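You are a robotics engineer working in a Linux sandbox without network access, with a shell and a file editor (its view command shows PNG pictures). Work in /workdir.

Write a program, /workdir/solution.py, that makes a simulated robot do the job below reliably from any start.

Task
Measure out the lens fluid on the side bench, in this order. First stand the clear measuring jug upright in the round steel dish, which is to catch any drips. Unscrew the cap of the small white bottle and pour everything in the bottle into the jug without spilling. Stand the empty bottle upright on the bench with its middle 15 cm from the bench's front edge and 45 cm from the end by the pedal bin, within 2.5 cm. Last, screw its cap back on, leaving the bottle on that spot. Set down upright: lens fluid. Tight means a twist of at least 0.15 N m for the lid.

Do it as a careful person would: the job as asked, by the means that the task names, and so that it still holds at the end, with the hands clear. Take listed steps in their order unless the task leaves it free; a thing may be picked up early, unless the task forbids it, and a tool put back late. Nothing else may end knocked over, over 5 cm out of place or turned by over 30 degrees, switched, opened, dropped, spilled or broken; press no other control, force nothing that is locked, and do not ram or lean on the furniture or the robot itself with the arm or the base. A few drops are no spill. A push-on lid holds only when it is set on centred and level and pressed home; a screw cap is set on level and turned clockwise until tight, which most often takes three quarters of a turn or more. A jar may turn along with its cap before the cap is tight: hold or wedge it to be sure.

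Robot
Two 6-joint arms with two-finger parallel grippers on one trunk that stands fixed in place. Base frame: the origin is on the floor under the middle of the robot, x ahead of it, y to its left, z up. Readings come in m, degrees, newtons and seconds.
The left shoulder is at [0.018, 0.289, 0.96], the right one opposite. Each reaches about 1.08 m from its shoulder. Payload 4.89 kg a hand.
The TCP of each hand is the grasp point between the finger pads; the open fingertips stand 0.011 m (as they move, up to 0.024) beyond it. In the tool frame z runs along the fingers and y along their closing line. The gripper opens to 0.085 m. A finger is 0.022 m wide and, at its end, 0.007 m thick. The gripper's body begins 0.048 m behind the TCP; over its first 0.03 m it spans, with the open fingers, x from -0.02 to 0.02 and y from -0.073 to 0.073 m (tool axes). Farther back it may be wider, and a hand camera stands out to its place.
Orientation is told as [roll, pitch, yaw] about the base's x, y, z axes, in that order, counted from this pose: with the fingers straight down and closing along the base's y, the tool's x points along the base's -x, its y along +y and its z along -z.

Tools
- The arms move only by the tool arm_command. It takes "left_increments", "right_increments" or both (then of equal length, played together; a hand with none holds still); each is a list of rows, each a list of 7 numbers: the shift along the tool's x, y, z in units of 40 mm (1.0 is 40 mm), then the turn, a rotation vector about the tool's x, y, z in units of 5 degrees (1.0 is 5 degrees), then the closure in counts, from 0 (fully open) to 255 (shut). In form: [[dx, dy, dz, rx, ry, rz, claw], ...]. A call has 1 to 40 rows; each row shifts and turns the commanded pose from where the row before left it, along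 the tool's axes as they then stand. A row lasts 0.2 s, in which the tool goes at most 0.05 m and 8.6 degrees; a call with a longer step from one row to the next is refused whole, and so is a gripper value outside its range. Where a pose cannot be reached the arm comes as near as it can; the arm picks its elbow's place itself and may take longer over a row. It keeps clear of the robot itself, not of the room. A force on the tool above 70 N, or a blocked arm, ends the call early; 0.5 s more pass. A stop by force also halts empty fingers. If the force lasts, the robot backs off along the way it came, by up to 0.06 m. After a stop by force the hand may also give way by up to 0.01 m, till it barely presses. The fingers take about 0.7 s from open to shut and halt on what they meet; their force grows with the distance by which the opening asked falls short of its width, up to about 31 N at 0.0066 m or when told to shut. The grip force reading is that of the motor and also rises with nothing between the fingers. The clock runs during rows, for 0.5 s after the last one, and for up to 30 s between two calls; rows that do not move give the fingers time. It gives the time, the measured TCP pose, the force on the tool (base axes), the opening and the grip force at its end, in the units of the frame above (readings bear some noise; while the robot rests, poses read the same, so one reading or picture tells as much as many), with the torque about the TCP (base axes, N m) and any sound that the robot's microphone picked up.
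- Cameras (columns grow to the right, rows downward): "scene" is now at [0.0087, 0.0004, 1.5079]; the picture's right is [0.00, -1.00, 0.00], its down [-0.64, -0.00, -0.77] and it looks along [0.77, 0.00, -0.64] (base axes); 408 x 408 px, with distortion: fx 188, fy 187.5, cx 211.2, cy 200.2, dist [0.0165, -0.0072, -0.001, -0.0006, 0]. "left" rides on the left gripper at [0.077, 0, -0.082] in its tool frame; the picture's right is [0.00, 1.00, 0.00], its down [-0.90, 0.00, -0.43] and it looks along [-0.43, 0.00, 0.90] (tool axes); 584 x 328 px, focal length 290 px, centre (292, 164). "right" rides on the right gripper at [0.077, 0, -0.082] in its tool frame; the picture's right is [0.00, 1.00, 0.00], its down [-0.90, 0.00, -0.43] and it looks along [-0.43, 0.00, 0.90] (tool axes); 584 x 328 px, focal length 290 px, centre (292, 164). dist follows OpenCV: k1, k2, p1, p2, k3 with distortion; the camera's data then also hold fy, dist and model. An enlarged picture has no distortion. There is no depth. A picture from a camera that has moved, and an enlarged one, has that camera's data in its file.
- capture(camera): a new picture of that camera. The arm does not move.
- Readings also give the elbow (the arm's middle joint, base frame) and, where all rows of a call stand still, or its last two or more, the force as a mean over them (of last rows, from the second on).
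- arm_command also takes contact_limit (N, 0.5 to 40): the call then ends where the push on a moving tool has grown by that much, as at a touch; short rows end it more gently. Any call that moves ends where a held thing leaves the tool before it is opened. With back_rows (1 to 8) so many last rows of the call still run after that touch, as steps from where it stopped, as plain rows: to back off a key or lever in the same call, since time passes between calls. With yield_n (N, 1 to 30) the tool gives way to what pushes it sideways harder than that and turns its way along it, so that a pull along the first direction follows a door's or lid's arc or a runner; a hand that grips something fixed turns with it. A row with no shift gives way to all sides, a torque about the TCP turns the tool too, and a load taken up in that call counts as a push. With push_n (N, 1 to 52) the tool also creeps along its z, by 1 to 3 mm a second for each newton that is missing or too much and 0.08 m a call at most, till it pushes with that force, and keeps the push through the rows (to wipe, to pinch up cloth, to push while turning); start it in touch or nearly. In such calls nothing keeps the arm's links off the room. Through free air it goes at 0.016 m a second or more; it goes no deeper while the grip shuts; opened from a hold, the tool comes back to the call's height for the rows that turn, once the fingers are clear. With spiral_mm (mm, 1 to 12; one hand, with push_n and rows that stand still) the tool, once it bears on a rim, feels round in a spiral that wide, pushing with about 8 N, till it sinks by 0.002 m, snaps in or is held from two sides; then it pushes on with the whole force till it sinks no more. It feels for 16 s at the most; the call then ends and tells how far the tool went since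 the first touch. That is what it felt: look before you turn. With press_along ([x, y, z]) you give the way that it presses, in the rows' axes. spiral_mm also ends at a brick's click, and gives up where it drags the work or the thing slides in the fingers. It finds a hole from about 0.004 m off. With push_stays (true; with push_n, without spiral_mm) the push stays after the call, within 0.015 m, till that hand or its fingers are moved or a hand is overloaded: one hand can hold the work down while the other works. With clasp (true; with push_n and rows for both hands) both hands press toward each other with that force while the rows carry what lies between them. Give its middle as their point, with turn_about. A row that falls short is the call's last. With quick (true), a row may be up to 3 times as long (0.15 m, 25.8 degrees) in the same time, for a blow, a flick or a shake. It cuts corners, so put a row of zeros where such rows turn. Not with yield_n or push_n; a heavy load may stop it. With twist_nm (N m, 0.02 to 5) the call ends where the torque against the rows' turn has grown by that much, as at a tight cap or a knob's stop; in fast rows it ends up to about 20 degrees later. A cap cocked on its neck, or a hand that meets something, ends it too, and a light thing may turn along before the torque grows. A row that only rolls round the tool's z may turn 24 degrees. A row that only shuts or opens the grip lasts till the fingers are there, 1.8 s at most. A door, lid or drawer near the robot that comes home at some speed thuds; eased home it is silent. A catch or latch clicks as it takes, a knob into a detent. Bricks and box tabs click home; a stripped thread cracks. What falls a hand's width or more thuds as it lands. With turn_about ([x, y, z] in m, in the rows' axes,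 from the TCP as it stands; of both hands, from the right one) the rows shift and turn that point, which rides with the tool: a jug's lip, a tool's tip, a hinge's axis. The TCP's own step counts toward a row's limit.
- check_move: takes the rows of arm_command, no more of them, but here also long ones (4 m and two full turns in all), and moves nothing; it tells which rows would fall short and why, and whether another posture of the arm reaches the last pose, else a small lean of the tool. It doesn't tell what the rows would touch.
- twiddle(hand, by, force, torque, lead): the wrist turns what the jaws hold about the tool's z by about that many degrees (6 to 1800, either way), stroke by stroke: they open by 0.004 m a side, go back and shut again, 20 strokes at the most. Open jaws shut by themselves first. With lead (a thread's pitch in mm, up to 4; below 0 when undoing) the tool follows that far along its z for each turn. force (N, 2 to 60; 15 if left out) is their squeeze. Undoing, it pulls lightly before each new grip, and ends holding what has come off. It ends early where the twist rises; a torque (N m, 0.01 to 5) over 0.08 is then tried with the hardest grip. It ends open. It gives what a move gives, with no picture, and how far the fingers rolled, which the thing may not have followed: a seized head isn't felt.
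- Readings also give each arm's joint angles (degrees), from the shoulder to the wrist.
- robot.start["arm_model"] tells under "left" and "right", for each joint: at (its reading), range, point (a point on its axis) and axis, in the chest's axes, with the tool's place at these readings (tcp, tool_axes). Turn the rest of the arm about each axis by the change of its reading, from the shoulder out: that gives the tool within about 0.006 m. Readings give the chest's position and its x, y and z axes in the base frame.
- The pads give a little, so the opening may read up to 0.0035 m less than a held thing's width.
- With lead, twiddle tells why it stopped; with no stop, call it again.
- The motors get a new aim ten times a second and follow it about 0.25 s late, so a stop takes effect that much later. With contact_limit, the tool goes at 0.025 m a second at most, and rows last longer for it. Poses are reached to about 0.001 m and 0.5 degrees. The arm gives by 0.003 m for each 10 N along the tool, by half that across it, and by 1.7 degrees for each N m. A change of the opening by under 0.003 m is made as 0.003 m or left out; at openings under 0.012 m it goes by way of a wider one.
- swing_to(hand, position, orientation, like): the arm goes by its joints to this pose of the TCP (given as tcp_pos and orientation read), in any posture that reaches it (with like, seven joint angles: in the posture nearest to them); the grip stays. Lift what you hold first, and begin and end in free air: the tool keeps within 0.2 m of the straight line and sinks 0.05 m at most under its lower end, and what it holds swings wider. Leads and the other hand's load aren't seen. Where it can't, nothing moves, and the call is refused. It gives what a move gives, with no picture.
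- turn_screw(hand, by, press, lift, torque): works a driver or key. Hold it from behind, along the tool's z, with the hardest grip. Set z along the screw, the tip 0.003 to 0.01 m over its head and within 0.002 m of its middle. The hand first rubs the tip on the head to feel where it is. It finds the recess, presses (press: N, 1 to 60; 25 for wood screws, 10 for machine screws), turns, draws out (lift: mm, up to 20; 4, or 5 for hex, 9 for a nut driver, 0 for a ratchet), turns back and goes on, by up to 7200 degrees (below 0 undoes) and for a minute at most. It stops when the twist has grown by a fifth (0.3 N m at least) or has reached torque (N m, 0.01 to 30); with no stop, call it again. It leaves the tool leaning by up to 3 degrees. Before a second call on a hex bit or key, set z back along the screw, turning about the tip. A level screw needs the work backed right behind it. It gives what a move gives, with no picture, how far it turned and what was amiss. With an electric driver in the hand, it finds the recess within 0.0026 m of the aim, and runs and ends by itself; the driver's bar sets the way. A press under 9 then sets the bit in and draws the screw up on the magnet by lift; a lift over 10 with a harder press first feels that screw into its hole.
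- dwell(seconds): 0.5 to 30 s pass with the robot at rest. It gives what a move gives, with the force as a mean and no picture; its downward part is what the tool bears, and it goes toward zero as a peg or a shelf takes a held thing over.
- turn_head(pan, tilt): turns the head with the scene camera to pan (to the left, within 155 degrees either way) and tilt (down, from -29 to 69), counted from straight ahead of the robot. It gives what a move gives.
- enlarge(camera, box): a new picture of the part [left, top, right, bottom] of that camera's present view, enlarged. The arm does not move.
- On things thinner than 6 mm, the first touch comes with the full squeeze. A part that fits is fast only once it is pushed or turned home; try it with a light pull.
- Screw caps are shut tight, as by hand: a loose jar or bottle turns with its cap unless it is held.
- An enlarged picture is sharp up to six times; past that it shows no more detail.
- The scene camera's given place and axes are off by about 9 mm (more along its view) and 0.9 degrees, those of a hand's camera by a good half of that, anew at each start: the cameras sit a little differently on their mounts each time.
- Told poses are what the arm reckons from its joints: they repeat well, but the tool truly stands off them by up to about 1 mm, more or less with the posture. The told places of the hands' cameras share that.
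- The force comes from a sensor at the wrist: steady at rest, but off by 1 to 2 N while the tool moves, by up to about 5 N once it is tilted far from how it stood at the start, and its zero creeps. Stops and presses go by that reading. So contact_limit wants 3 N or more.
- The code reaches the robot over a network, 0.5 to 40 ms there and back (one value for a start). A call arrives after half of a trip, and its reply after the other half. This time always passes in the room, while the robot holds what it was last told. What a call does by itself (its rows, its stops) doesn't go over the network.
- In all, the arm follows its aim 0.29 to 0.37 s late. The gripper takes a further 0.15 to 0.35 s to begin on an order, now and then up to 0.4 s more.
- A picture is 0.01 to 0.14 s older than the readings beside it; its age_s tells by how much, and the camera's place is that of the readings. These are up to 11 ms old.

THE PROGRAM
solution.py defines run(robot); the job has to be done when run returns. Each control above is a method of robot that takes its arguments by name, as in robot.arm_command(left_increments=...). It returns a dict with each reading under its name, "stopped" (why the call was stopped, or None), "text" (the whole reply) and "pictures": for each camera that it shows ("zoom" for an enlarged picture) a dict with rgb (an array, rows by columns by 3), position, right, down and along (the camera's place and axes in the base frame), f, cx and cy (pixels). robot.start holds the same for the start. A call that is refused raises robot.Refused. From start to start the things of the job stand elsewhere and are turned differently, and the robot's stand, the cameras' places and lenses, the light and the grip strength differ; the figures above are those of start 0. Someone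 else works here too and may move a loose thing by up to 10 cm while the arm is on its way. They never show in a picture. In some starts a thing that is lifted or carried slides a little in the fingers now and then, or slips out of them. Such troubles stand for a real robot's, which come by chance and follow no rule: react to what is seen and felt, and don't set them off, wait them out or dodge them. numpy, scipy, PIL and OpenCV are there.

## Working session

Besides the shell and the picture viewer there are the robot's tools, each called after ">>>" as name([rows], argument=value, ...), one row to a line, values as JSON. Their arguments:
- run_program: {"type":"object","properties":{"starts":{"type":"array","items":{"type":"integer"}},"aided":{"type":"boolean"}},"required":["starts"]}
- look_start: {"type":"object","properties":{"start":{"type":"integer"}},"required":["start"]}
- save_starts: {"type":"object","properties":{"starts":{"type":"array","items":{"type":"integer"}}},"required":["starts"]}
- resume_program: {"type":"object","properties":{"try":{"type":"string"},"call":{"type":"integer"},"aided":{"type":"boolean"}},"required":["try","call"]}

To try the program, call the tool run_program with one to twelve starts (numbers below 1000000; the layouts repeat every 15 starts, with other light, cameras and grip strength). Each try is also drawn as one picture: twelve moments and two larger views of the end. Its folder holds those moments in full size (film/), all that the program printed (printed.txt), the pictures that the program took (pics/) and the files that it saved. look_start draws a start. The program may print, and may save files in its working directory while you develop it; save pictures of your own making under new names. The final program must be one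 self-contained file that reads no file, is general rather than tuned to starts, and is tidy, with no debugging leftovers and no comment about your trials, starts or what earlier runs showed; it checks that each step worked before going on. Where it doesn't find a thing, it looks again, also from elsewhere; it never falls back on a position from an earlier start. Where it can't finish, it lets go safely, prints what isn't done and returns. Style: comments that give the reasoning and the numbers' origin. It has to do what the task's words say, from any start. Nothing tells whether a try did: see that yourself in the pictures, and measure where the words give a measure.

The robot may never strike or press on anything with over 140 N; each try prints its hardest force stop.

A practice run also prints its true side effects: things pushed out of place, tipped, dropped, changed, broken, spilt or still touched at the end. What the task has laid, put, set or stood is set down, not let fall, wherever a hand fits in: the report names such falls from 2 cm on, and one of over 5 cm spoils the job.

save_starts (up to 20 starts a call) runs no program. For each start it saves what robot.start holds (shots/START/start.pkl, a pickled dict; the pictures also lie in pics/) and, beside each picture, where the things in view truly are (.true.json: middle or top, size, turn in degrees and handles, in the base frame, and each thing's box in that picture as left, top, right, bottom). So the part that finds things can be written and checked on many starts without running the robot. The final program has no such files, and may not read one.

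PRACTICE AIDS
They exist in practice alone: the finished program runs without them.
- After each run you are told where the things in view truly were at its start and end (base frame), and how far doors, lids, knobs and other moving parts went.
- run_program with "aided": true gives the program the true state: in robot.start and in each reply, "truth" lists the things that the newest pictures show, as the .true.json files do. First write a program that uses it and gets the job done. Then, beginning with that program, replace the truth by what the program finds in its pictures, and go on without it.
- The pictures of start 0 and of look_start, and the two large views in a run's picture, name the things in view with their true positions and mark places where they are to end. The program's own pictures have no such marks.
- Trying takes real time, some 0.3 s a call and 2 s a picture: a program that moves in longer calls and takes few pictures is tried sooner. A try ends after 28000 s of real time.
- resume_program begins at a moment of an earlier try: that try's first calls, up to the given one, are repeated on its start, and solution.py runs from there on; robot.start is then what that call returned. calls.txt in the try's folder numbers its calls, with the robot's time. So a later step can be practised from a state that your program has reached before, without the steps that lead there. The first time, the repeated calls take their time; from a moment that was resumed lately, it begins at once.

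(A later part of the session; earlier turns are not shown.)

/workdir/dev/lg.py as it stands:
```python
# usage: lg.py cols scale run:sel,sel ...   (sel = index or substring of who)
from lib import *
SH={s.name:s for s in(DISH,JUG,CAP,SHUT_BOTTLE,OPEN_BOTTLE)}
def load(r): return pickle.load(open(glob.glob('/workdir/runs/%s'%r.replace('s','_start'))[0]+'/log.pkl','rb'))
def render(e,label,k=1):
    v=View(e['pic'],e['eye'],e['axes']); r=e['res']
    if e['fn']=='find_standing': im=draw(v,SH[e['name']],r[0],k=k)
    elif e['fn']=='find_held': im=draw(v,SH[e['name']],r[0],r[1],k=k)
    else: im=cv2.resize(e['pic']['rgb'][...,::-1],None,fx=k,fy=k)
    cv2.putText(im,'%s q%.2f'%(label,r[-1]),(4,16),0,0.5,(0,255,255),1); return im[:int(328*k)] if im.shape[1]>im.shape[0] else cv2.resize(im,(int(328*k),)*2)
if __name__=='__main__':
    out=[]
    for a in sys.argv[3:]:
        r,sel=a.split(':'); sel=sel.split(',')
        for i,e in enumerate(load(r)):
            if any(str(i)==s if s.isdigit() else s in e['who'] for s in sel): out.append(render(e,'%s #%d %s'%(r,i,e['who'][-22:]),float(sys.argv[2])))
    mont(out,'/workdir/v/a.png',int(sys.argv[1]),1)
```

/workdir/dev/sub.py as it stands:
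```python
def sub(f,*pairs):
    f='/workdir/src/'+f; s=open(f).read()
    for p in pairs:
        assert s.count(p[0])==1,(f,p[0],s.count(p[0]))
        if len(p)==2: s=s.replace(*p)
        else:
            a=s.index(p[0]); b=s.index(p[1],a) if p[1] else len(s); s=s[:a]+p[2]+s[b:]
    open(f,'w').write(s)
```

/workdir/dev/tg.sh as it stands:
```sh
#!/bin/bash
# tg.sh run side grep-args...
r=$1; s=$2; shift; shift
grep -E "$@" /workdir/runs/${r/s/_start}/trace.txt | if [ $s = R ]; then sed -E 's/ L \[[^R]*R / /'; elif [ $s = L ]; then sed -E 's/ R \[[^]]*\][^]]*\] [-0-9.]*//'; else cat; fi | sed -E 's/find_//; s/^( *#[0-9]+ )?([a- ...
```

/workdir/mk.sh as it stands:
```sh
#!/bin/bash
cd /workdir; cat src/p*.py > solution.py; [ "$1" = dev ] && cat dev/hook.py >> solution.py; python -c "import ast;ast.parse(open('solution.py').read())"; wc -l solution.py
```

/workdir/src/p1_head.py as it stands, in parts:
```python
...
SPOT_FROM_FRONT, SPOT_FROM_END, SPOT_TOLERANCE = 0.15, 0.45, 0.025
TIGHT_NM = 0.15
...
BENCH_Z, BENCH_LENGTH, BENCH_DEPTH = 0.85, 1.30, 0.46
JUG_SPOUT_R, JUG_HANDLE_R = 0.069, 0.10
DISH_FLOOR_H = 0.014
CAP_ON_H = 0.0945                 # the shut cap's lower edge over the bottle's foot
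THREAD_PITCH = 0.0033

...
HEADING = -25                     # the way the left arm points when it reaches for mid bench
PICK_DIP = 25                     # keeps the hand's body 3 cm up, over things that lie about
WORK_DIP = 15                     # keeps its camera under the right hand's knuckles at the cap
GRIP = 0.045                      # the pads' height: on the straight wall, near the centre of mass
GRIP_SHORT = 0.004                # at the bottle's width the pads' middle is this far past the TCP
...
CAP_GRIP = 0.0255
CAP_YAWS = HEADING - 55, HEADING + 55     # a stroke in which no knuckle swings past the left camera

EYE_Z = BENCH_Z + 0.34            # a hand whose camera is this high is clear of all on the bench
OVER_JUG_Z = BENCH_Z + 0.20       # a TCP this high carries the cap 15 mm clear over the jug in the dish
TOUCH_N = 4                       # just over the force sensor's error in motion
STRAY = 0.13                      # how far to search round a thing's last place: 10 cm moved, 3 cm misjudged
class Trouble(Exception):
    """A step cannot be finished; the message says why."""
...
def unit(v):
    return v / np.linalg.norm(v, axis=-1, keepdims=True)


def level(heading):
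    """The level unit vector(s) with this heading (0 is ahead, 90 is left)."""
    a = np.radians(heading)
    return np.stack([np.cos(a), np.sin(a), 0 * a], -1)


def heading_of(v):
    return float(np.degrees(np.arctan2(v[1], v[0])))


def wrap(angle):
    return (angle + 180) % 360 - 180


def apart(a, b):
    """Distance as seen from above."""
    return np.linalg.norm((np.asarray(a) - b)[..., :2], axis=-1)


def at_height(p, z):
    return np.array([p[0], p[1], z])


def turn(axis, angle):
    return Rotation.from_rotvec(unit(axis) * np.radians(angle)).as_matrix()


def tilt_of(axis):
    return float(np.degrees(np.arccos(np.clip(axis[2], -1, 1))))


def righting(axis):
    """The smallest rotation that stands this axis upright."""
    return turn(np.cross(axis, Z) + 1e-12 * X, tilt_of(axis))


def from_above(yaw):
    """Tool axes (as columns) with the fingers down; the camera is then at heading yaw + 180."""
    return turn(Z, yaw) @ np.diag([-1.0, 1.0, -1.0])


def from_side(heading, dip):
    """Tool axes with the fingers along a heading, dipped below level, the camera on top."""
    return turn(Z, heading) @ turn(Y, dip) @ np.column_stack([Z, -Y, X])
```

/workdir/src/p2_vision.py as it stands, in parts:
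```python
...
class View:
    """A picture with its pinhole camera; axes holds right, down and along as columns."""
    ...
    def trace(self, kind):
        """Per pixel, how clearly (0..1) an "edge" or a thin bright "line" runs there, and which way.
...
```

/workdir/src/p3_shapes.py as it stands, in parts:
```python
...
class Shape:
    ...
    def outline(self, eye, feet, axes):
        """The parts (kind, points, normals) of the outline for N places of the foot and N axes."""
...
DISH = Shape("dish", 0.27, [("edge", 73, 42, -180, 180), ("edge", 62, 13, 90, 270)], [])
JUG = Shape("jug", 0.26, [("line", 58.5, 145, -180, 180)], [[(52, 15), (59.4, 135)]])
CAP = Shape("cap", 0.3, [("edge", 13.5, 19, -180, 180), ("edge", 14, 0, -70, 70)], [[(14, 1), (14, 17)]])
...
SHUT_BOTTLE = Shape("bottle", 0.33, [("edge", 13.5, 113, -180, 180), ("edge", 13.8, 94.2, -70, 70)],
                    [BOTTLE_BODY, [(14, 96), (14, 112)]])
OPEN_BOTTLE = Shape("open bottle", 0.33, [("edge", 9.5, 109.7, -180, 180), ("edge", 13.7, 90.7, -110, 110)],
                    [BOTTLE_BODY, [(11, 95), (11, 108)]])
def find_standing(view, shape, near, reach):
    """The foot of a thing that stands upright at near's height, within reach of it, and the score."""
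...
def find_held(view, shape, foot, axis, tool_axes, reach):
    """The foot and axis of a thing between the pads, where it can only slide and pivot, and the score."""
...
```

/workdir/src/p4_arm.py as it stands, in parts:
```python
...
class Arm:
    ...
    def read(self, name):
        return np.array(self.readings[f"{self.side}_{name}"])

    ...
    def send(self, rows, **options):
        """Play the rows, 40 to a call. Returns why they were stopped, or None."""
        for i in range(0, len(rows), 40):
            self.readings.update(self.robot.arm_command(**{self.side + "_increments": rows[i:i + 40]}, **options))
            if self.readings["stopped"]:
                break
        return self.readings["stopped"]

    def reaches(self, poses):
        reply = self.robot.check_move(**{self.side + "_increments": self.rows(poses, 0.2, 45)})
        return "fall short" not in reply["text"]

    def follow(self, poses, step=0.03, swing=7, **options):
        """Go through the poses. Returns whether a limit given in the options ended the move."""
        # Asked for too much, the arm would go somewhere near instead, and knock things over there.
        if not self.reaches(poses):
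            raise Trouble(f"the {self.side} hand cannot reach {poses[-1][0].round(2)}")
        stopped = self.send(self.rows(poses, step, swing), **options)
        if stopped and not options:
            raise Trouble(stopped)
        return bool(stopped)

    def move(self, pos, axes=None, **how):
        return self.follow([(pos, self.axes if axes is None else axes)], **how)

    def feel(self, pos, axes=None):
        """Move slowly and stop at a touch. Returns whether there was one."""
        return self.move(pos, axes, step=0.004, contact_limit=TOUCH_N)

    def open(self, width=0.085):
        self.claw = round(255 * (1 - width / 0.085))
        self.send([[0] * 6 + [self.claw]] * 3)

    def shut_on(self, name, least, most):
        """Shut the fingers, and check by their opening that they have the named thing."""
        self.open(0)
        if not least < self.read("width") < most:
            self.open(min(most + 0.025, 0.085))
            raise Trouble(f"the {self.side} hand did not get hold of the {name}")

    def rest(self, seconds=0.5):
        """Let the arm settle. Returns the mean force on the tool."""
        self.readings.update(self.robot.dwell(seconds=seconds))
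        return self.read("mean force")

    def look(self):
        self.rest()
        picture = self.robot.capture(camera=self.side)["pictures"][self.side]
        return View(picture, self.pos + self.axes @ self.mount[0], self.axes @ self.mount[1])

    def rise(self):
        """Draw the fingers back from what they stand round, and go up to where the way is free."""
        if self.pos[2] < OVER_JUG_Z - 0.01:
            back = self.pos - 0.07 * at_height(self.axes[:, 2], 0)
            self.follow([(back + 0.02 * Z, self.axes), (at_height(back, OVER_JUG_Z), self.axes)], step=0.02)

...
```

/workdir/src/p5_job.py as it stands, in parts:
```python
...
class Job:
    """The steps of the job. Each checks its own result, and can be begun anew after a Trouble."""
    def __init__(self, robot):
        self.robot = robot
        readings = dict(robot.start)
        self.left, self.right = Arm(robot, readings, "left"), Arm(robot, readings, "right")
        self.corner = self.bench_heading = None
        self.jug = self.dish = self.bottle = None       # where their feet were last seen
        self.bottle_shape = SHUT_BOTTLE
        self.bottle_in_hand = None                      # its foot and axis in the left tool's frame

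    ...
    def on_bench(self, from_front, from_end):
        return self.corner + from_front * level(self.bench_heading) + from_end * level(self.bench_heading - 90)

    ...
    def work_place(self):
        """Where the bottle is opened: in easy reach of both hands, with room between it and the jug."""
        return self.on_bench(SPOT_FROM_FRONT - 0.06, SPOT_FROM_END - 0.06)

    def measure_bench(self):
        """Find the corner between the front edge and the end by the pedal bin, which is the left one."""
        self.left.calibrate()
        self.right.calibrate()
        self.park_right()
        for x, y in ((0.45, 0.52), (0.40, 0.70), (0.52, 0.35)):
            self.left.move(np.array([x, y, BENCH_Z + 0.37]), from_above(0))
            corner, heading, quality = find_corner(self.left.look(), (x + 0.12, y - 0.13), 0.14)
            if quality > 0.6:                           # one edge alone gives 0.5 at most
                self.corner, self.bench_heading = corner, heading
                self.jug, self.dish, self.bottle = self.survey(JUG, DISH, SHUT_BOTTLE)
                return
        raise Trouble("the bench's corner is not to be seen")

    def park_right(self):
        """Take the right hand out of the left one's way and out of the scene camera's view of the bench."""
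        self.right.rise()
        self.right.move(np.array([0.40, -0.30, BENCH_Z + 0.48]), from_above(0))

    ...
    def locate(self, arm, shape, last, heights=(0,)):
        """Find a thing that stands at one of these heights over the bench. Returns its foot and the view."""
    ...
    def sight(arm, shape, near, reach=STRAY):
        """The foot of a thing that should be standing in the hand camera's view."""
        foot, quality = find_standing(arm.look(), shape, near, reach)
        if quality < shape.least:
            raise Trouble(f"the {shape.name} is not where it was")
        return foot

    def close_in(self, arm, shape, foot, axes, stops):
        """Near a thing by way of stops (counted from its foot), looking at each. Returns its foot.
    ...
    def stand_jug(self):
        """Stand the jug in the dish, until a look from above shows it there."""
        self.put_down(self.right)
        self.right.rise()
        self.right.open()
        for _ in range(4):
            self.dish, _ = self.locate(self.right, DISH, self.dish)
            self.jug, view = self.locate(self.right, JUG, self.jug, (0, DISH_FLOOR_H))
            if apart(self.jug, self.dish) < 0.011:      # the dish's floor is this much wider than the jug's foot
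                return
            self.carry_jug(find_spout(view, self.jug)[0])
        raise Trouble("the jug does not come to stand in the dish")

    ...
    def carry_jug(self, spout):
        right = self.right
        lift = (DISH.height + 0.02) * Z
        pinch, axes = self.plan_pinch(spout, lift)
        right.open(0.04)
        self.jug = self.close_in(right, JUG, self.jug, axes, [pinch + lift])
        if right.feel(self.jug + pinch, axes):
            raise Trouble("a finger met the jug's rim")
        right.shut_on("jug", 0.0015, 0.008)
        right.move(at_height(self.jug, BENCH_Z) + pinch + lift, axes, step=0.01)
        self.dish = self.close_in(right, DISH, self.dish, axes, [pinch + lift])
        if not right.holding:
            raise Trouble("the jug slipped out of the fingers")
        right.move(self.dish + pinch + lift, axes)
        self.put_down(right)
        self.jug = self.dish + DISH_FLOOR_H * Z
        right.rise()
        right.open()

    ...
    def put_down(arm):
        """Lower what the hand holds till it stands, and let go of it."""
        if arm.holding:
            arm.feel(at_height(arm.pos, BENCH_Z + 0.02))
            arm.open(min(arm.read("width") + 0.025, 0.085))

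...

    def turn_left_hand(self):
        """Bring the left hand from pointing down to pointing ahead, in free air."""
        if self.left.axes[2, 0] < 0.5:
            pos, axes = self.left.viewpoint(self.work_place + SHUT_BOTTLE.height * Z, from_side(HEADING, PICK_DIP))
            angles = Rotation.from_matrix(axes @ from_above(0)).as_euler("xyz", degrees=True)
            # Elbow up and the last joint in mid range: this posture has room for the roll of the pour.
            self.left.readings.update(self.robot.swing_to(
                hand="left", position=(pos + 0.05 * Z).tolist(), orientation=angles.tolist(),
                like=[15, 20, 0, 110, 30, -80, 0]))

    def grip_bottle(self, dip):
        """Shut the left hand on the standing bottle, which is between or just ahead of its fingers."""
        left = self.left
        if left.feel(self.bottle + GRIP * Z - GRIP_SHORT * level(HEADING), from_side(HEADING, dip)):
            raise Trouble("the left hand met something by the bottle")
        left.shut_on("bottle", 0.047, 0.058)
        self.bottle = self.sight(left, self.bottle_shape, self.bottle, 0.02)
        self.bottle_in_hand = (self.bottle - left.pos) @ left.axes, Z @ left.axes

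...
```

View /workdir/v/a.png

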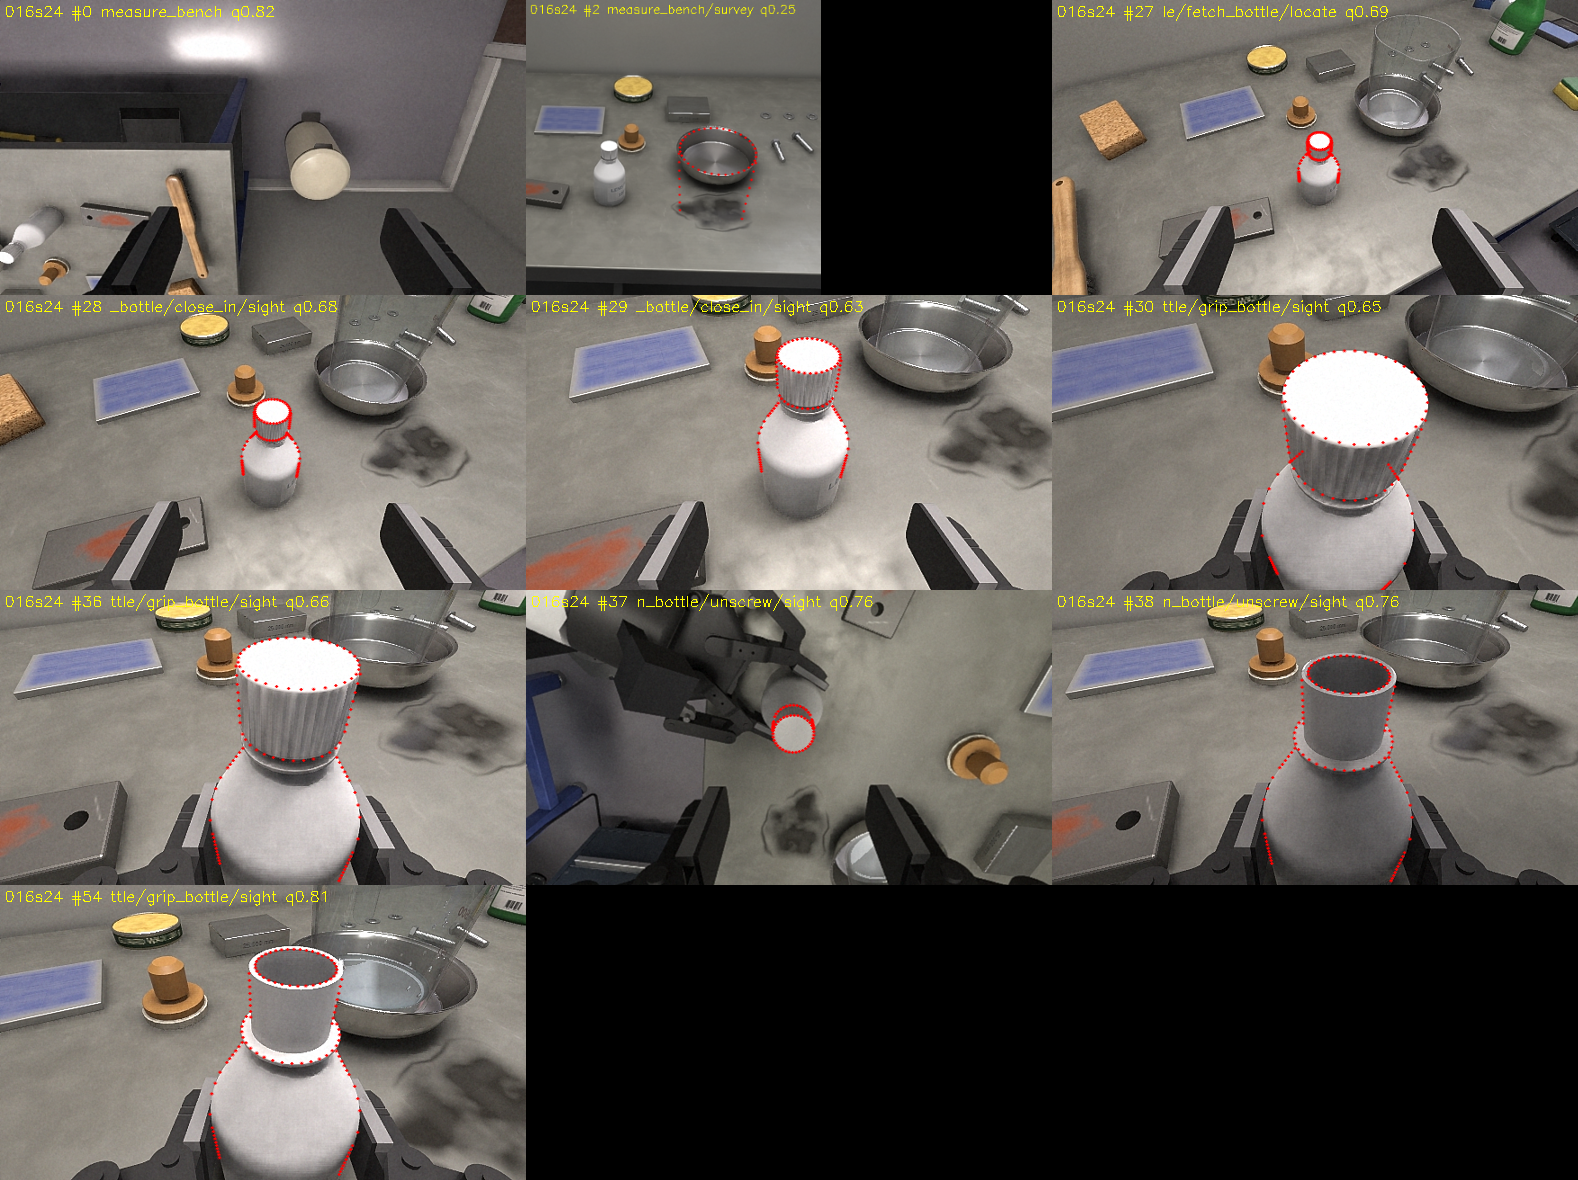

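```bash
cd /workdir/dev && cat > t14.py <<'E'
from lg import *
rows={'bottle':[],'open bottle':[]}
for d in sorted(glob.glob('/workdir/runs/01[56]_*')):
    for i,e in enumerate(pickle.load(open(d+'/log.pkl','rb'))):
        if e['fn']=='find_standing' and 'bottle' in e['name'] and ('grip_bottle' in e['who'] or 'unscrew' in e['who']):
            v=View(e['pic'],e['eye'],e['axes'])
            q=[find_standing(v,s,e['args'][0],0.02)[1] for s in(SHUT_BOTTLE,OPEN_BOTTLE)]
            rows[e['name']].append(q)
for k,r in rows.items():
    r=np.array(r); print(k,len(r),r.min(0),r.max(0),'diff',np.sort(r[:,0]-r[:,1])[[0,1,-2,-1]])
E
OMP_NUM_THREADS=1 python t14.py
```

```text
bottle 40 [0.5092 0.2935] [0.7933 0.5647] diff [0.0493 0.0521 0.3976 0.4006]
open bottle 34 [0.2616 0.6578] [0.4313 0.8452] diff [-0.499  -0.4954 -0.3431 -0.3297]
```

```bash
cd /workdir && cp -r src src_v1
cat > /tmp/e.py <<'E'
import sys; sys.path.insert(0,'/workdir/dev')
from sub import sub
sub('p1_head.py',
 ("CAP_YAWS = HEADING - 55, HEADING + 55     # a stroke in which no knuckle swings past the left camera",
  "# A stroke at the cap runs between these yaws, so that no knuckle swings past the left hand's camera.\nSTROKE = 110\nCAP_YAW = HEADING - STROKE / 2"),
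 ("TOUCH_N = 4 ", "OVER_BOTTLE_Z = BENCH_Z + 0.172   # and this high, 12 mm clear over a bottle that is being carried\nCARRY_H = 0.025                   # clears the flat things that lie about; a fall from here does no harm\nTOUCH_N = 4 "),
 ("THREAD_PITCH = 0.0033","THREAD_PITCH, THREAD_TURN = 0.0033, 270"),
)
sub('p4_arm.py',
 ("    def follow(self, poses, step=0.03, swing=7, **options):","    def move(",
'''    def follow(self, poses, step=0.03, swing=7, **options):
        """Go through the poses. Returns whether a limit given in the options ended the move."""
        # Asked for too much, the arm would go somewhere near instead, and knock things over there.
        if not self.reaches(poses):
            raise Trouble(f"the {self.side} hand cannot reach {poses[-1][0].round(2)}")
        if self.holding:
            step = min(step, 0.012)                     # at 6 cm a second, what slips out is not thrown
        stopped = self.send(self.rows(poses, step, swing), **options)
        if stopped and (not options or "left the tool" in stopped):
            self.rest()
            raise Trouble(stopped)
        return bool(stopped)

'''),
 ("    def rest(self",'''    def put_down(self):
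        """Lower what the hand holds till it stands, and let go of it."""
        if self.holding:
            self.feel(at_height(self.pos, BENCH_Z + 0.02))
            self.open(min(self.read("width") + 0.025, 0.085))

    def rest(self'''))
sub('p5_job.py',
 ("        self.jug = self.dish = self.bottle = None       # where their feet were last seen",
  "        self.jug = self.dish = self.bottle = self.cap = None    # where their feet were last seen"),
 ('        """Where the bottle is opened: in easy','    def measure_bench',
'''        """Where the bottle is opened and its cap laid down: close by the spot, which is for the empty bottle."""
        return self.on_bench(SPOT_FROM_FRONT - 0.02, SPOT_FROM_END - 0.035)

    @property
    def side_place(self):
        """Where the bottle waits while its cap is down: 13 cm from that, which leaves the right hand room."""
        return self.on_bench(SPOT_FROM_FRONT - 0.08, SPOT_FROM_END - 0.15)

'''),
 ("        self.put_down(self.right)\n        self.right.rise()","        self.right.put_down()\n        self.right.rise()"),
 ("        right.move(at_height(self.jug, BENCH_Z) + pinch + lift, axes, step=0.01)","    def turn_left_hand",
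'''        # The jug stays low up to 2 cm from the dish, and is lifted only to cross the rim.
        self.jug = at_height(self.jug, BENCH_Z)
        gap = DISH.radius + JUG.radius + 0.02
        if apart(self.jug, self.dish) > gap:
            way = self.jug, self.dish + gap * unit(self.jug - self.dish)
            right.follow([(p + pinch + CARRY_H * Z, axes) for p in way])
            self.jug = way[-1]
        right.move(self.jug + pinch + lift, axes)
        self.dish = self.close_in(right, DISH, self.dish, axes, [pinch + lift])
        right.move(self.dish + pinch + lift, axes)
        self.jug = self.dish + DISH_FLOOR_H * Z
        right.put_down()
        right.rise()
        right.open()

    # ---- the bottle

'''),
 ("    def grip_bottle(self, dip):",None,
'''    def inspect_bottle(self):
        """See where the bottle stands between the fingers, and whether its cap is on."""
        left = self.left
        view = left.look()
        shut, opened = (find_standing(view, shape, self.bottle, 0.02) for shape in (SHUT_BOTTLE, OPEN_BOTTLE))
        # The cap's top passes fairly well for a mouth, while a true mouth scores 0.3 over the shut outline.
        self.bottle_shape, (foot, quality) = (OPEN_BOTTLE, opened) if opened[1] > shut[1] + 0.15 else (SHUT_BOTTLE, shut)
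        if quality < self.bottle_shape.least:
            raise Trouble("the bottle is not to be seen between the fingers")
        self.bottle = foot
        self.bottle_in_hand = (foot - left.pos) @ left.axes, Z @ left.axes

    def grip_bottle(self, dip):
        """Shut the left hand on the standing bottle, which is between or just ahead of its fingers."""
        if self.left.feel(self.bottle + GRIP * Z - GRIP_SHORT * level(HEADING), from_side(HEADING, dip)):
            raise Trouble("the left hand met something by the bottle")
        self.left.shut_on("bottle", 0.047, 0.058)
        self.inspect_bottle()

    def fetch_bottle(self):
        self.park_right()
        self.turn_left_hand()
        self.left.open()
        self.bottle, _ = self.locate(self.left, self.bottle_shape, self.bottle)
        stops = [0.15 * Z - 0.11 * level(HEADING), 0.075 * Z - 0.065 * level(HEADING)]
        self.bottle = self.close_in(self.left, self.bottle_shape, self.bottle, from_side(HEADING, PICK_DIP), stops)
        self.grip_bottle(PICK_DIP)

    def watch_bottle(self):
        """See how the bottle now sits in the fingers."""
        left = self.left
        view = left.look()
        foot, axis = (left.axes @ v for v in self.bottle_in_hand)
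        foot, axis, quality = find_held(view, self.bottle_shape, left.pos + foot, axis, left.axes, 0.03)
        if not left.holding or quality < self.bottle_shape.least:
            raise Trouble("the bottle has slipped from its place in the fingers")
        self.bottle = foot
        self.bottle_in_hand = (foot - left.pos) @ left.axes, axis @ left.axes

    def upright_at(self, foot, heading=HEADING):
        """The left hand's pose that holds the bottle upright with its foot there."""
        held_foot, held_axis = self.bottle_in_hand
        axes = righting(from_side(heading, 0) @ held_axis) @ from_side(heading, 0)
        return foot - axes @ held_foot, axes

    def carry_bottle(self, place):
        """Carry the bottle to a place, set it down and let go; short of the place if it slides onto the bench."""
        left = self.left
        for point in np.linspace(self.bottle, place, int(apart(self.bottle, place) / 0.08) + 2):
            left.move(*self.upright_at(at_height(point, BENCH_Z + CARRY_H)))
            self.watch_bottle()
            if self.bottle[2] < BENCH_Z + 0.005:
                break
        self.bottle = at_height(self.bottle, BENCH_Z)
        if not left.feel(*self.upright_at(self.bottle - 0.008 * Z)):
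            raise Trouble("the bottle does not come to bear on the bench")
        left.open(0.08)

    def bottle_is_at(self, place):
        return np.linalg.norm(self.bottle - place) < SPOT_TOLERANCE / 3

    def stand_bottle(self, place):
        """Stand the bottle at a place and take a fresh, true hold of it there."""
        dip = WORK_DIP
        if not self.left.holding:
            self.fetch_bottle()
            dip = PICK_DIP
        elif self.bottle_is_at(place):
            return
        for _ in range(4):
            self.carry_bottle(place)
            self.bottle = self.sight(self.left, self.bottle_shape, self.bottle, 0.03)
            if self.bottle_is_at(place):
                return self.grip_bottle(WORK_DIP)
            self.grip_bottle(dip)
        raise Trouble("the bottle does not come to stand at its place")

    # ---- the cap

    def hover(self, place):
        """Bring the right hand over a place, turned for the cap, no higher than the way there needs."""
        right = self.right
        z = OVER_BOTTLE_Z if apart(right.pos, place) < 0.06 else OVER_JUG_Z
        right.follow([(at_height(right.pos, max(right.pos[2], z)), right.axes),
                      (at_height(place, z), from_above(CAP_YAW))])

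    def grip_cap(self, foot, yaw):
        """With the fingers round or over the cap, centre them on it at this yaw and shut them."""
        self.right.open(0.042)
        self.right.move(at_height(foot, self.right.pos[2]), from_above(yaw))
        if self.right.feel(foot + CAP_GRIP * Z):
            raise Trouble("a finger met the cap's top")
        self.right.shut_on("cap", 0.023, 0.031)

    def twist_cap(self, angle, swing, **options):
        """Turn the cap clockwise (below 0: the other way), following its thread. Returns how far it turned."""
        right = self.right
        before = heading_of(right.axes[:, 0])
        right.move(right.pos - THREAD_PITCH * angle / 360 * Z, turn(Z, -angle) @ right.axes, swing=swing, **options)
        return wrap(before - heading_of(right.axes[:, 0]))

    def unscrew(self):
        """Take the cap off the bottle, which the left hand holds still."""
        right = self.right
        self.hover(self.bottle)
        right.open(0.06)
        cap = self.sight(right, CAP, self.bottle + CAP_ON_H * Z, 0.01)
        for turned in range(0, 7 * STROKE, STROKE):
            self.grip_cap(cap + min(turned, THREAD_TURN) / 360 * THREAD_PITCH * Z, CAP_YAW)
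            # Once the thread should have run out, a light pull tells whether it has.
            if turned > THREAD_TURN and not right.feel(at_height(right.pos, OVER_BOTTLE_Z)):
                break
            self.twist_cap(-STROKE, 8)
        self.inspect_bottle()
        if self.bottle_shape is SHUT_BOTTLE:
            right.open(0.042)
            raise Trouble("the cap does not come off")

    def open_bottle(self):
        self.stand_bottle(self.work_place)
        if self.bottle_shape is SHUT_BOTTLE:
            self.unscrew()
        self.cap = self.bottle

    def lay_cap(self):
        """Draw the bottle from under the cap, and lower that onto the bench, which is known to be free there."""
        self.stand_bottle(self.side_place)
        if self.right.holding:
            self.hover(self.cap)
            self.right.put_down()

    def fetch_cap(self):
        right = self.right
        self.stand_bottle(self.side_place)
        right.open(0.06)
        self.cap, _ = self.locate(right, CAP, self.cap)
        self.cap = self.close_in(right, CAP, self.cap, from_above(CAP_YAW), [(OVER_JUG_Z - BENCH_Z) * Z, 0.07 * Z])
        self.grip_cap(self.cap, CAP_YAW)
        self.hover(self.spot)

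    def seat_cap(self):
        """Set the held cap on the neck, level and down to the start of the thread."""
        right, axes = self.right, from_above(CAP_YAW)
        self.hover(self.bottle)
        view = right.look()
        foot, axis, quality = find_held(view, CAP, right.pos - CAP_GRIP * Z, Z, right.axes, 0.012)
        if not right.holding or quality < CAP.least:
            raise Trouble("the cap has slipped from its place in the fingers")
        # The picture gives the cap's tilt to 3 degrees or so; only more than that is put right.
        upright = righting(axis) if tilt_of(axis) > 5 else np.eye(3)
        mouth, axes = self.bottle + OPEN_BOTTLE.height * Z - upright @ (foot - right.pos), upright @ axes
        right.move(mouth + 0.008 * Z, axes)
        right.rest()
        right.move(mouth - 0.02 * Z, axes, step=0.002, contact_limit=TOUCH_N)
        # Seated, the cap reaches 13 mm down over the neck; much less means that it rides on the rim.
        if right.pos[2] > mouth[2] - 0.008:
            right.send([[0] * 6 + [255]] * 5, push_n=6, spiral_mm=6)
        if right.pos[2] > mouth[2] - 0.008:
            self.hover(self.bottle)
            raise Trouble("the cap does not go over the neck")
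        self.bottle_shape = SHUT_BOTTLE

    def screw_cap(self):
        right = self.right
        turned, tight = 0, False
        self.twist_cap(-STROKE, 8)                      # turned backwards first, a cap settles square on its thread
        for stroke in range(5):
            if stroke:
                self.grip_cap(at_height(right.pos, BENCH_Z + CAP_ON_H + 0.001), CAP_YAW + STROKE)
            turned += self.twist_cap(STROKE, 6, twist_nm=TIGHT_NM)
            if right.readings["stopped"]:
                turned += self.twist_cap(35, 1.5, twist_nm=2 * TIGHT_NM)
                tight = "torque" in (right.readings["stopped"] or "")
                if tight:
                    break
        right.open(0.042)
        self.hover(self.bottle)
        print(f"cap: turned {turned:.0f} degrees")
        if turned < 200 or not tight:
            raise Trouble("the cap did not run down its thread and tighten")

    def close_bottle(self):
        self.place_bottle()
        if self.bottle_shape is SHUT_BOTTLE:
            self.unscrew()
        if not self.right.holding:
            self.fetch_cap()
            self.place_bottle()
        self.seat_cap()
        self.screw_cap()

    # ---- the pour

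    def pour_pose(self, tilt, heading, nearer):
        """The left hand's pose on the way of the pour, with the bottle rolled to the right by tilt.

        The way leads from the side place to the jug in the first 45 degrees, at which even a
        bottle filled to the neck keeps its fluid. The hand goes no higher than it has to.
        """
        foot, axis = self.bottle_in_hand
        mouth = foot + OPEN_BOTTLE.height * axis
        axes = turn(level(heading), tilt) @ self.upright_at(self.jug, heading)[1]
        # The stream is thrown some 2 cm on, so the mouth stays that far short of the jug's middle.
        short = np.interp(tilt, [45, 90, 150], [0.03, 0.02, 0.005])
        over_jug = self.jug + short * level(heading + 90) - nearer * level(heading)
        pos = self.side_place + min(tilt / 45, 1) * (over_jug - self.side_place) - axes @ mouth
        # Corners of the pads, the knuckles and the camera, in tool axes, and of a box round the bottle's body.
        boxes = [((-0.011, 0.011), (-0.042, 0.042), (-0.017, 0.02)), ((-0.02, 0.02), (-0.06, 0.06), (-0.025,)),
                 ((-0.02, 0.02), (-0.07, 0.07), (-0.05, -0.08)), ((-0.05, 0.098), (-0.02, 0.02), (-0.082, -0.12))]
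        corners = [np.array(corner) for box in boxes for corner in itertools.product(*box)]
        corners += [foot + h * axis + y * Y for h in (0, 0.065) for y in (-0.027, 0.027)]
        corners = pos + np.array(corners + [mouth - 0.025 * Z @ axes]) @ axes.T
        # Over the jug and its handle all stays 15 mm above the rim; farther out it may hang lower.
        outside = np.maximum(apart(corners, self.jug) - JUG_HANDLE_R - 0.01, 0)
        floor = np.maximum(self.jug[2] + JUG.height + 0.015 - 2 * outside, BENCH_Z + CARRY_H + CAP.height / 2)
        return pos + (floor - corners[:, 2]).max() * Z, axes

    def pour_way(self, first, last, stance):
        step = 5 if last > first else -5
        return [self.pour_pose(tilt, *stance) for tilt in range(first, last + step, step)]

    def pour(self):
        left, right = self.left, self.right
        self.stand_bottle(self.side_place)
        self.jug, _ = self.locate(right, JUG, self.jug, (DISH_FLOOR_H,))
        # The bottle hides the jug from the left camera, so the right one watches it from 25 cm aside.
        right.open()
        right.move(at_height(self.jug + 0.25 * level(-110), EYE_Z - 0.06), turn(Z, 70) @ turn(Y, -30) @ from_above(0))
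        # A far jug is reached by pouring up to 3 cm short of its middle, which is half way to its rim.
        stances = [(HEADING + turned, nearer) for nearer in (0.012, 0.03) for turned in (0, -10, 10)]
        stance = next((stance for stance in stances if left.reaches(self.pour_way(0, 150, stance))), None)
        if stance is None:
            raise Trouble("the jug is out of the left hand's reach")
        try:
            left.follow(self.pour_way(0, 45, stance))
            if apart(self.sight(right, JUG, self.jug, 0.03), self.jug) > 0.015:
                raise Trouble("the jug has been moved")
            # Past 126 degrees the shoulder holds nothing back.
            for first, last in ((45, 70), (70, 100), (100, 150)):
                self.watch_bottle()
                left.follow(self.pour_way(first + 5, last, stance), swing=2.6)
            left.rest(3)
            self.watch_bottle()
        finally:
            self.bottle = left.pos
            if left.holding:
                way = self.pour_way(150, 0, stance)
                here = np.argmax([np.trace(axes.T @ left.axes) for _, axes in way])
                left.follow(way[here:])
                self.watch_bottle()

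    # ---- the end

    def place_bottle(self):
        self.stand_bottle(self.spot)

    def withdraw(self):
        self.park_right()
        self.left.open()
        self.bottle, _ = self.locate(self.left, SHUT_BOTTLE, self.bottle)
        print(f"bottle: {1000 * apart(self.bottle, self.spot):.0f} mm from its spot")


def run(robot):
    job = Job(robot)
    steps = [("measure the bench", job.measure_bench),
             ("stand the jug in the dish", job.stand_jug),
             ("unscrew the cap", job.open_bottle),
             ("lay the cap down", job.lay_cap),
             ("pour the fluid into the jug", job.pour),
             ("pick the cap up", job.fetch_cap),
             ("stand the bottle on its spot", job.place_bottle),
             ("screw the cap on", job.close_bottle),
             ("leave the bottle on its spot, with the hands clear", job.withdraw)]
    for index, (name, step) in enumerate(steps):
        for _ in range(3):
            try:
                step()
                break
            except (Trouble, robot.Refused) as trouble:
                print(f"{name}: {trouble}")
        else:
            print("NOT DONE:", "; ".join(name for name, _ in steps[index:]))
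            return
'''))
E
python /tmp/e.py && ./mk.sh dev
```

```text
989 solution.py
```

>>> run_program(starts=[2,11,12,24], aided=true)

```text
start 2: the program ran to its end; ended at 394 s after 322 calls; force stops 0; side effects: none; picture: runs/017_start2/film.png
truly, at the start (base frame, m): measuring jug middle [0.673, -0.35, 0.922], turned -2.0 degrees; steel parts dish middle [0.881, -0.115, 0.871], turned 74.0 degrees; lens fluid bottle middle [0.846, 0.236, 0.905], turned 128.0 degrees; side bench top [0.82, -0.2, 0.85], turned -180.0 degrees
truly, at the end (base frame, m): measuring jug middle [0.898, -0.117, 0.936], turned -3.0 degrees; steel parts dish middle [0.881, -0.115, 0.871], turned 74.0 degrees; lens fluid bottle middle [0.738, 0.005, 0.905], turned 139.0 degrees; side bench top [0.82, -0.2, 0.85], turned -180.0 degrees; lid middle [0.738, 0.005, 0.954], turned -164.0 degrees; clamp bar middle [0.75, 0.2, 0.858], turned -100.0 degrees; felt wax applicator middle [0.9, 0.02, 0.874], turned -180.0 degrees; wire brush middle [0.76, 0.36, 0.87], turned -172.0 degrees
truly, parts that move: degreaser spray trigger turns from 0 (shut) to 20 (open) degrees: -0 at the start, -0 to -0 on the way, -0 at the end
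cap: turned 276 degrees
bottle: 2 mm from its spot

start 11: the program ran to its end; ended at 400 s after 338 calls; force stops 0; side effects: none; picture: runs/017_start11/film.png
truly, at the start (base frame, m): measuring jug middle [0.685, -0.37, 0.922], turned 180.0 degrees; steel parts dish middle [0.663, -0.171, 0.871], turned -82.0 degrees; lens fluid bottle middle [0.648, 0.26, 0.905], turned -22.0 degrees; side bench top [0.82, -0.2, 0.85], turned -180.0 degrees; lid middle [0.648, 0.26, 0.954], turned -22.0 degrees
truly, at the end (base frame, m): measuring jug middle [0.65, -0.172, 0.936], turned -176.0 degrees; steel parts dish middle [0.663, -0.171, 0.871], turned -82.0 degrees; lens fluid bottle middle [0.742, -0.003, 0.905], turned -11.0 degrees; side bench top [0.82, -0.2, 0.85], turned -180.0 degrees; lid middle [0.742, -0.003, 0.954], turned 49.0 degrees; clamp bar middle [0.75, 0.2, 0.858], turned -100.0 degrees; felt wax applicator middle [0.9, 0.02, 0.874], turned -180.0 degrees; wire brush middle [0.76, 0.36, 0.87], turned -172.0 degrees; cover plate middle [0.98, 0.15, 0.854], turned -90.0 degrees
truly, parts that move: degreaser spray trigger turns from 0 (shut) to 20 (open) degrees: -0 at the start, -0 to -0 on the way, -0 at the end
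cap: turned 272 degrees
bottle: 1 mm from its spot

start 12: the program ran to its end; ended at 385 s after 312 calls; force stops 0; side effects: none; picture: runs/017_start12/film.png
truly, at the start (base frame, m): measuring jug middle [0.685, -0.37, 0.922], turned 180.0 degrees; steel parts dish middle [0.773, -0.133, 0.871], turned -85.0 degrees; lens fluid bottle middle [0.787, 0.018, 0.905], turned 176.0 degrees; side bench top [0.82, -0.2, 0.85], turned 180.0 degrees
truly, at the end (base frame, m): measuring jug middle [0.758, -0.135, 0.936], turned 176.0 degrees; steel parts dish middle [0.773, -0.133, 0.871], turned -85.0 degrees; lens fluid bottle middle [0.735, 0.004, 0.905], turned 170.0 degrees; side bench top [0.82, -0.2, 0.85], turned 180.0 degrees; lid middle [0.735, 0.004, 0.954], turned -124.0 degrees; clamp bar middle [0.75, 0.2, 0.858], turned -100.0 degrees; felt wax applicator middle [0.9, 0.02, 0.874], turned 180.0 degrees; wire brush middle [0.76, 0.36, 0.87], turned -172.0 degrees; cover plate middle [0.98, 0.15, 0.854], turned -90.0 degrees
truly, parts that move: degreaser spray trigger turns from 0 (shut) to 20 (open) degrees: -0 at the start, -0 to -0 on the way, -0 at the end
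cap: turned 275 degrees
bottle: 3 mm from its spot

start 24: the program ran to its end; ended at 219 s after 190 calls; force stops 0; side effects: lens fluid is still touched; lens fluid does not stay where it was left; picture: runs/017_start24/film.png
truly, at the start (base frame, m): measuring jug middle [0.729, -0.378, 0.922], turned 9.0 degrees; steel parts dish middle [0.84, -0.14, 0.871], turned 84.0 degrees; lens fluid bottle middle [0.75, 0.055, 0.905], turned -24.0 degrees; side bench top [0.82, -0.2, 0.85], turned -180.0 degrees
truly, at the end (base frame, m): measuring jug middle [0.858, -0.141, 0.936], turned 7.0 degrees; steel parts dish middle [0.84, -0.14, 0.871], turned 84.0 degrees; lens fluid bottle middle [0.648, 0.148, 0.907], turned -21.0 degrees; side bench top [0.82, -0.2, 0.85], turned -180.0 degrees; lid middle [0.718, 0.039, 0.859], turned -54.0 degrees; clamp bar middle [0.75, 0.2, 0.858], turned -100.0 degrees; degreaser spray trigger middle [0.889, -0.54, 1.03], turned to -0.0 degrees (shut 0.0, open 20.0); wire brush middle [0.76, 0.36, 0.87], turned -172.0 degrees; felt wax applicator middle [0.9, 0.02, 0.874], turned -180.0 degrees; sponge middle [0.72, -0.52, 0.866]; degreaser spray middle [0.92, -0.54, 0.962], turned 0.0 degrees; cover plate middle [0.98, 0.15, 0.854], turned -90.0 degrees; bolt middle [0.9, -0.38, 0.859], turned 166.0 degrees; bolt middle [0.885, -0.27, 0.859], turned -175.0 degrees; bolt middle [0.915, -0.325, 0.859], turned -158.0 degrees; sanding block middle [1.0, 0.33, 0.865], turned -160.0 degrees
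truly, parts that move: degreaser spray trigger turns from 0 (shut) to 20 (open) degrees: -0 at the start, -0 to -0 on the way, -0 at the end
pour the fluid into the jug: the bottle has slipped from its place in the fingers
pour the fluid into the jug: the bottle has slipped from its place in the fingers
pour the fluid into the jug: the bottle has slipped from its place in the fingers
NOT DONE: pour the fluid into the jug; pick the cap up; stand the bottle on its spot; screw the cap on; leave the bottle on its spot, with the hands clear
```

```bash
cd /workdir && W=200 dev/tg.sh 017s24 L "pour" | head -14; dev/tg.sh 017s24 L "lay_cap" | tail -14; cd dev;  python lg.py 3 0.7 017s24:pour/watch
```

```text
pour/locate arm_c 197.4 L [0.6578, 0.1558, 0.8955] 0.0531 [0.7, 0.5, 0.1]  
pour/locate arm_c 200.6 L [0.6579, 0.1557, 0.8955] 0.0531 [0.6, 0.6, 0.2]  
pour/locate dwell 201.6 L [0.6579, 0.1557, 0.8955] 0.0531 [0.7, 0.3, -0.3]  
   #41 pour/locate standing jug q 0.68 [ 0.8438 -0.1414  0.864 ] err [-1.3  1.2  0.5] 
pour arm_c 203.6 L [0.6579, 0.1558, 0.8955] 0.0531 [1.1, 0.2, -0.2]  
pour arm_c 206.6 L [0.6578, 0.1557, 0.8955] 0.0531 [0.9, 1.6, -0.1]  
pour arm_c 209.1 L [0.6831, 0.129, 0.9354] 0.0328 [1.5, 0.4, 3.3]  | bottle [0.665, 0.139, 0.905] y-24.0 t1 row 7 (left hand): the held thing left the tool
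pour dwell 210.1 L [0.6831, 0.129, 0.9355] 0.0332 [1.6, 0.5, 3.4]  
pour arm_c 211.6 L [0.6582, 0.154, 0.9371] 0.034 [5.9, -2.8, 20.3]  | bottle [0.64, 0.162, 0.906] y-23.0 t6 
pour/watch_bottle dwell 212.7 L [0.6581, 0.1541, 0.937] 0.034 [5.7, -2.3, 20.1]  
   #42 pour/watch_bottle held open bottle q 0.24 [0.6644 0.1537 0.8714] err [11.1 -2.6 18.4] tilt 15.3/6
stand_bottle/carry_bottle arm_c 214.9 L [0.6765, 0.1344, 0.929] 0.0399 [-2.7, 8.6, 43.3]  | bottle [0.648, 0.15, 0.907] y-22.0 t10 
stand_bottle/carry_bottle pic  | bottle [0.647, 0.15, 0.907] y-22.0 t8
stand_bottle/carry_bottle arm_c 217.8 L [0.6769, 0.1324, 0.9259] 0.0447 [-7.4, 13.6, 55.9]  | bottle [0.647, 0.148, 0.907] y-22.0 t9 
stand_bottle/carry_bottle arm_c 163.1 L [0.7139, 0.0421, 0.9194] 0.0531 [0.7, 0.7, -1.7]  | bottle [0.718, 0.04, 0.93] y-24.0 t0 
stand_bottle/carry_bottle arm_c 166.9 L [0.6859, 0.0987, 0.9185] 0.0531 [1.4, 0.4, -1.1]  | bottle [0.69, 0.097, 0.929] y-25.0 t0 
stand_bottle/carry_bottle arm_c 170.8 L [0.657, 0.1554, 0.9203] 0.0531 [1.2, 0.6, -1.3]  | bottle [0.661, 0.154, 0.931] y-24.0 t1 
stand_bottle/carry_bottle arm_c 175.2 L [0.6579, 0.1551, 0.8945] 0.0531 [1.4, 0.3, 0.2]  | bottle [0.662, 0.154, 0.905] y-24.0 t0 row 9 (left hand): touch
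stand_bottle/carry_bottle arm_c 176.8 L [0.6569, 0.1551, 0.8945] 0.0804 [0.9, 0.4, -0.3]  
stand_bottle/sight dwell 177.8 L [0.6569, 0.1551, 0.8944] 0.0804 [0.8, 0.5, -0.2]  
   #38 stand_bottle/sight standing open bottle q 0.80 [0.6612 0.1537 0.85  ] err [-0.8 -0.3  0. ] 
stand_bottle/grip_bottle arm_c 179.2 L [0.658, 0.1559, 0.8956] 0.0804 [0.7, 0.5, 0.0]  
stand_bottle/grip_bottle arm_c 181.7 L [0.6578, 0.1558, 0.8955] 0.0531 [0.7, 0.6, 0.1]  
lay_cap/hover arm_c 184.7 L [0.6578, 0.1558, 0.8955] 0.0531 [0.7, 0.6, 0.0]  
lay_cap arm_c 193.0 L [0.6578, 0.1558, 0.8955] 0.0531 [0.8, 0.6, 0.1]  | cap [0.718, 0.039, 0.859] y-54.0 t0 row 38 (right hand): touch
lay_cap arm_c 194.7 L [0.6578, 0.1558, 0.8955] 0.0531 [0.4, 0.6, 0.1]  
```

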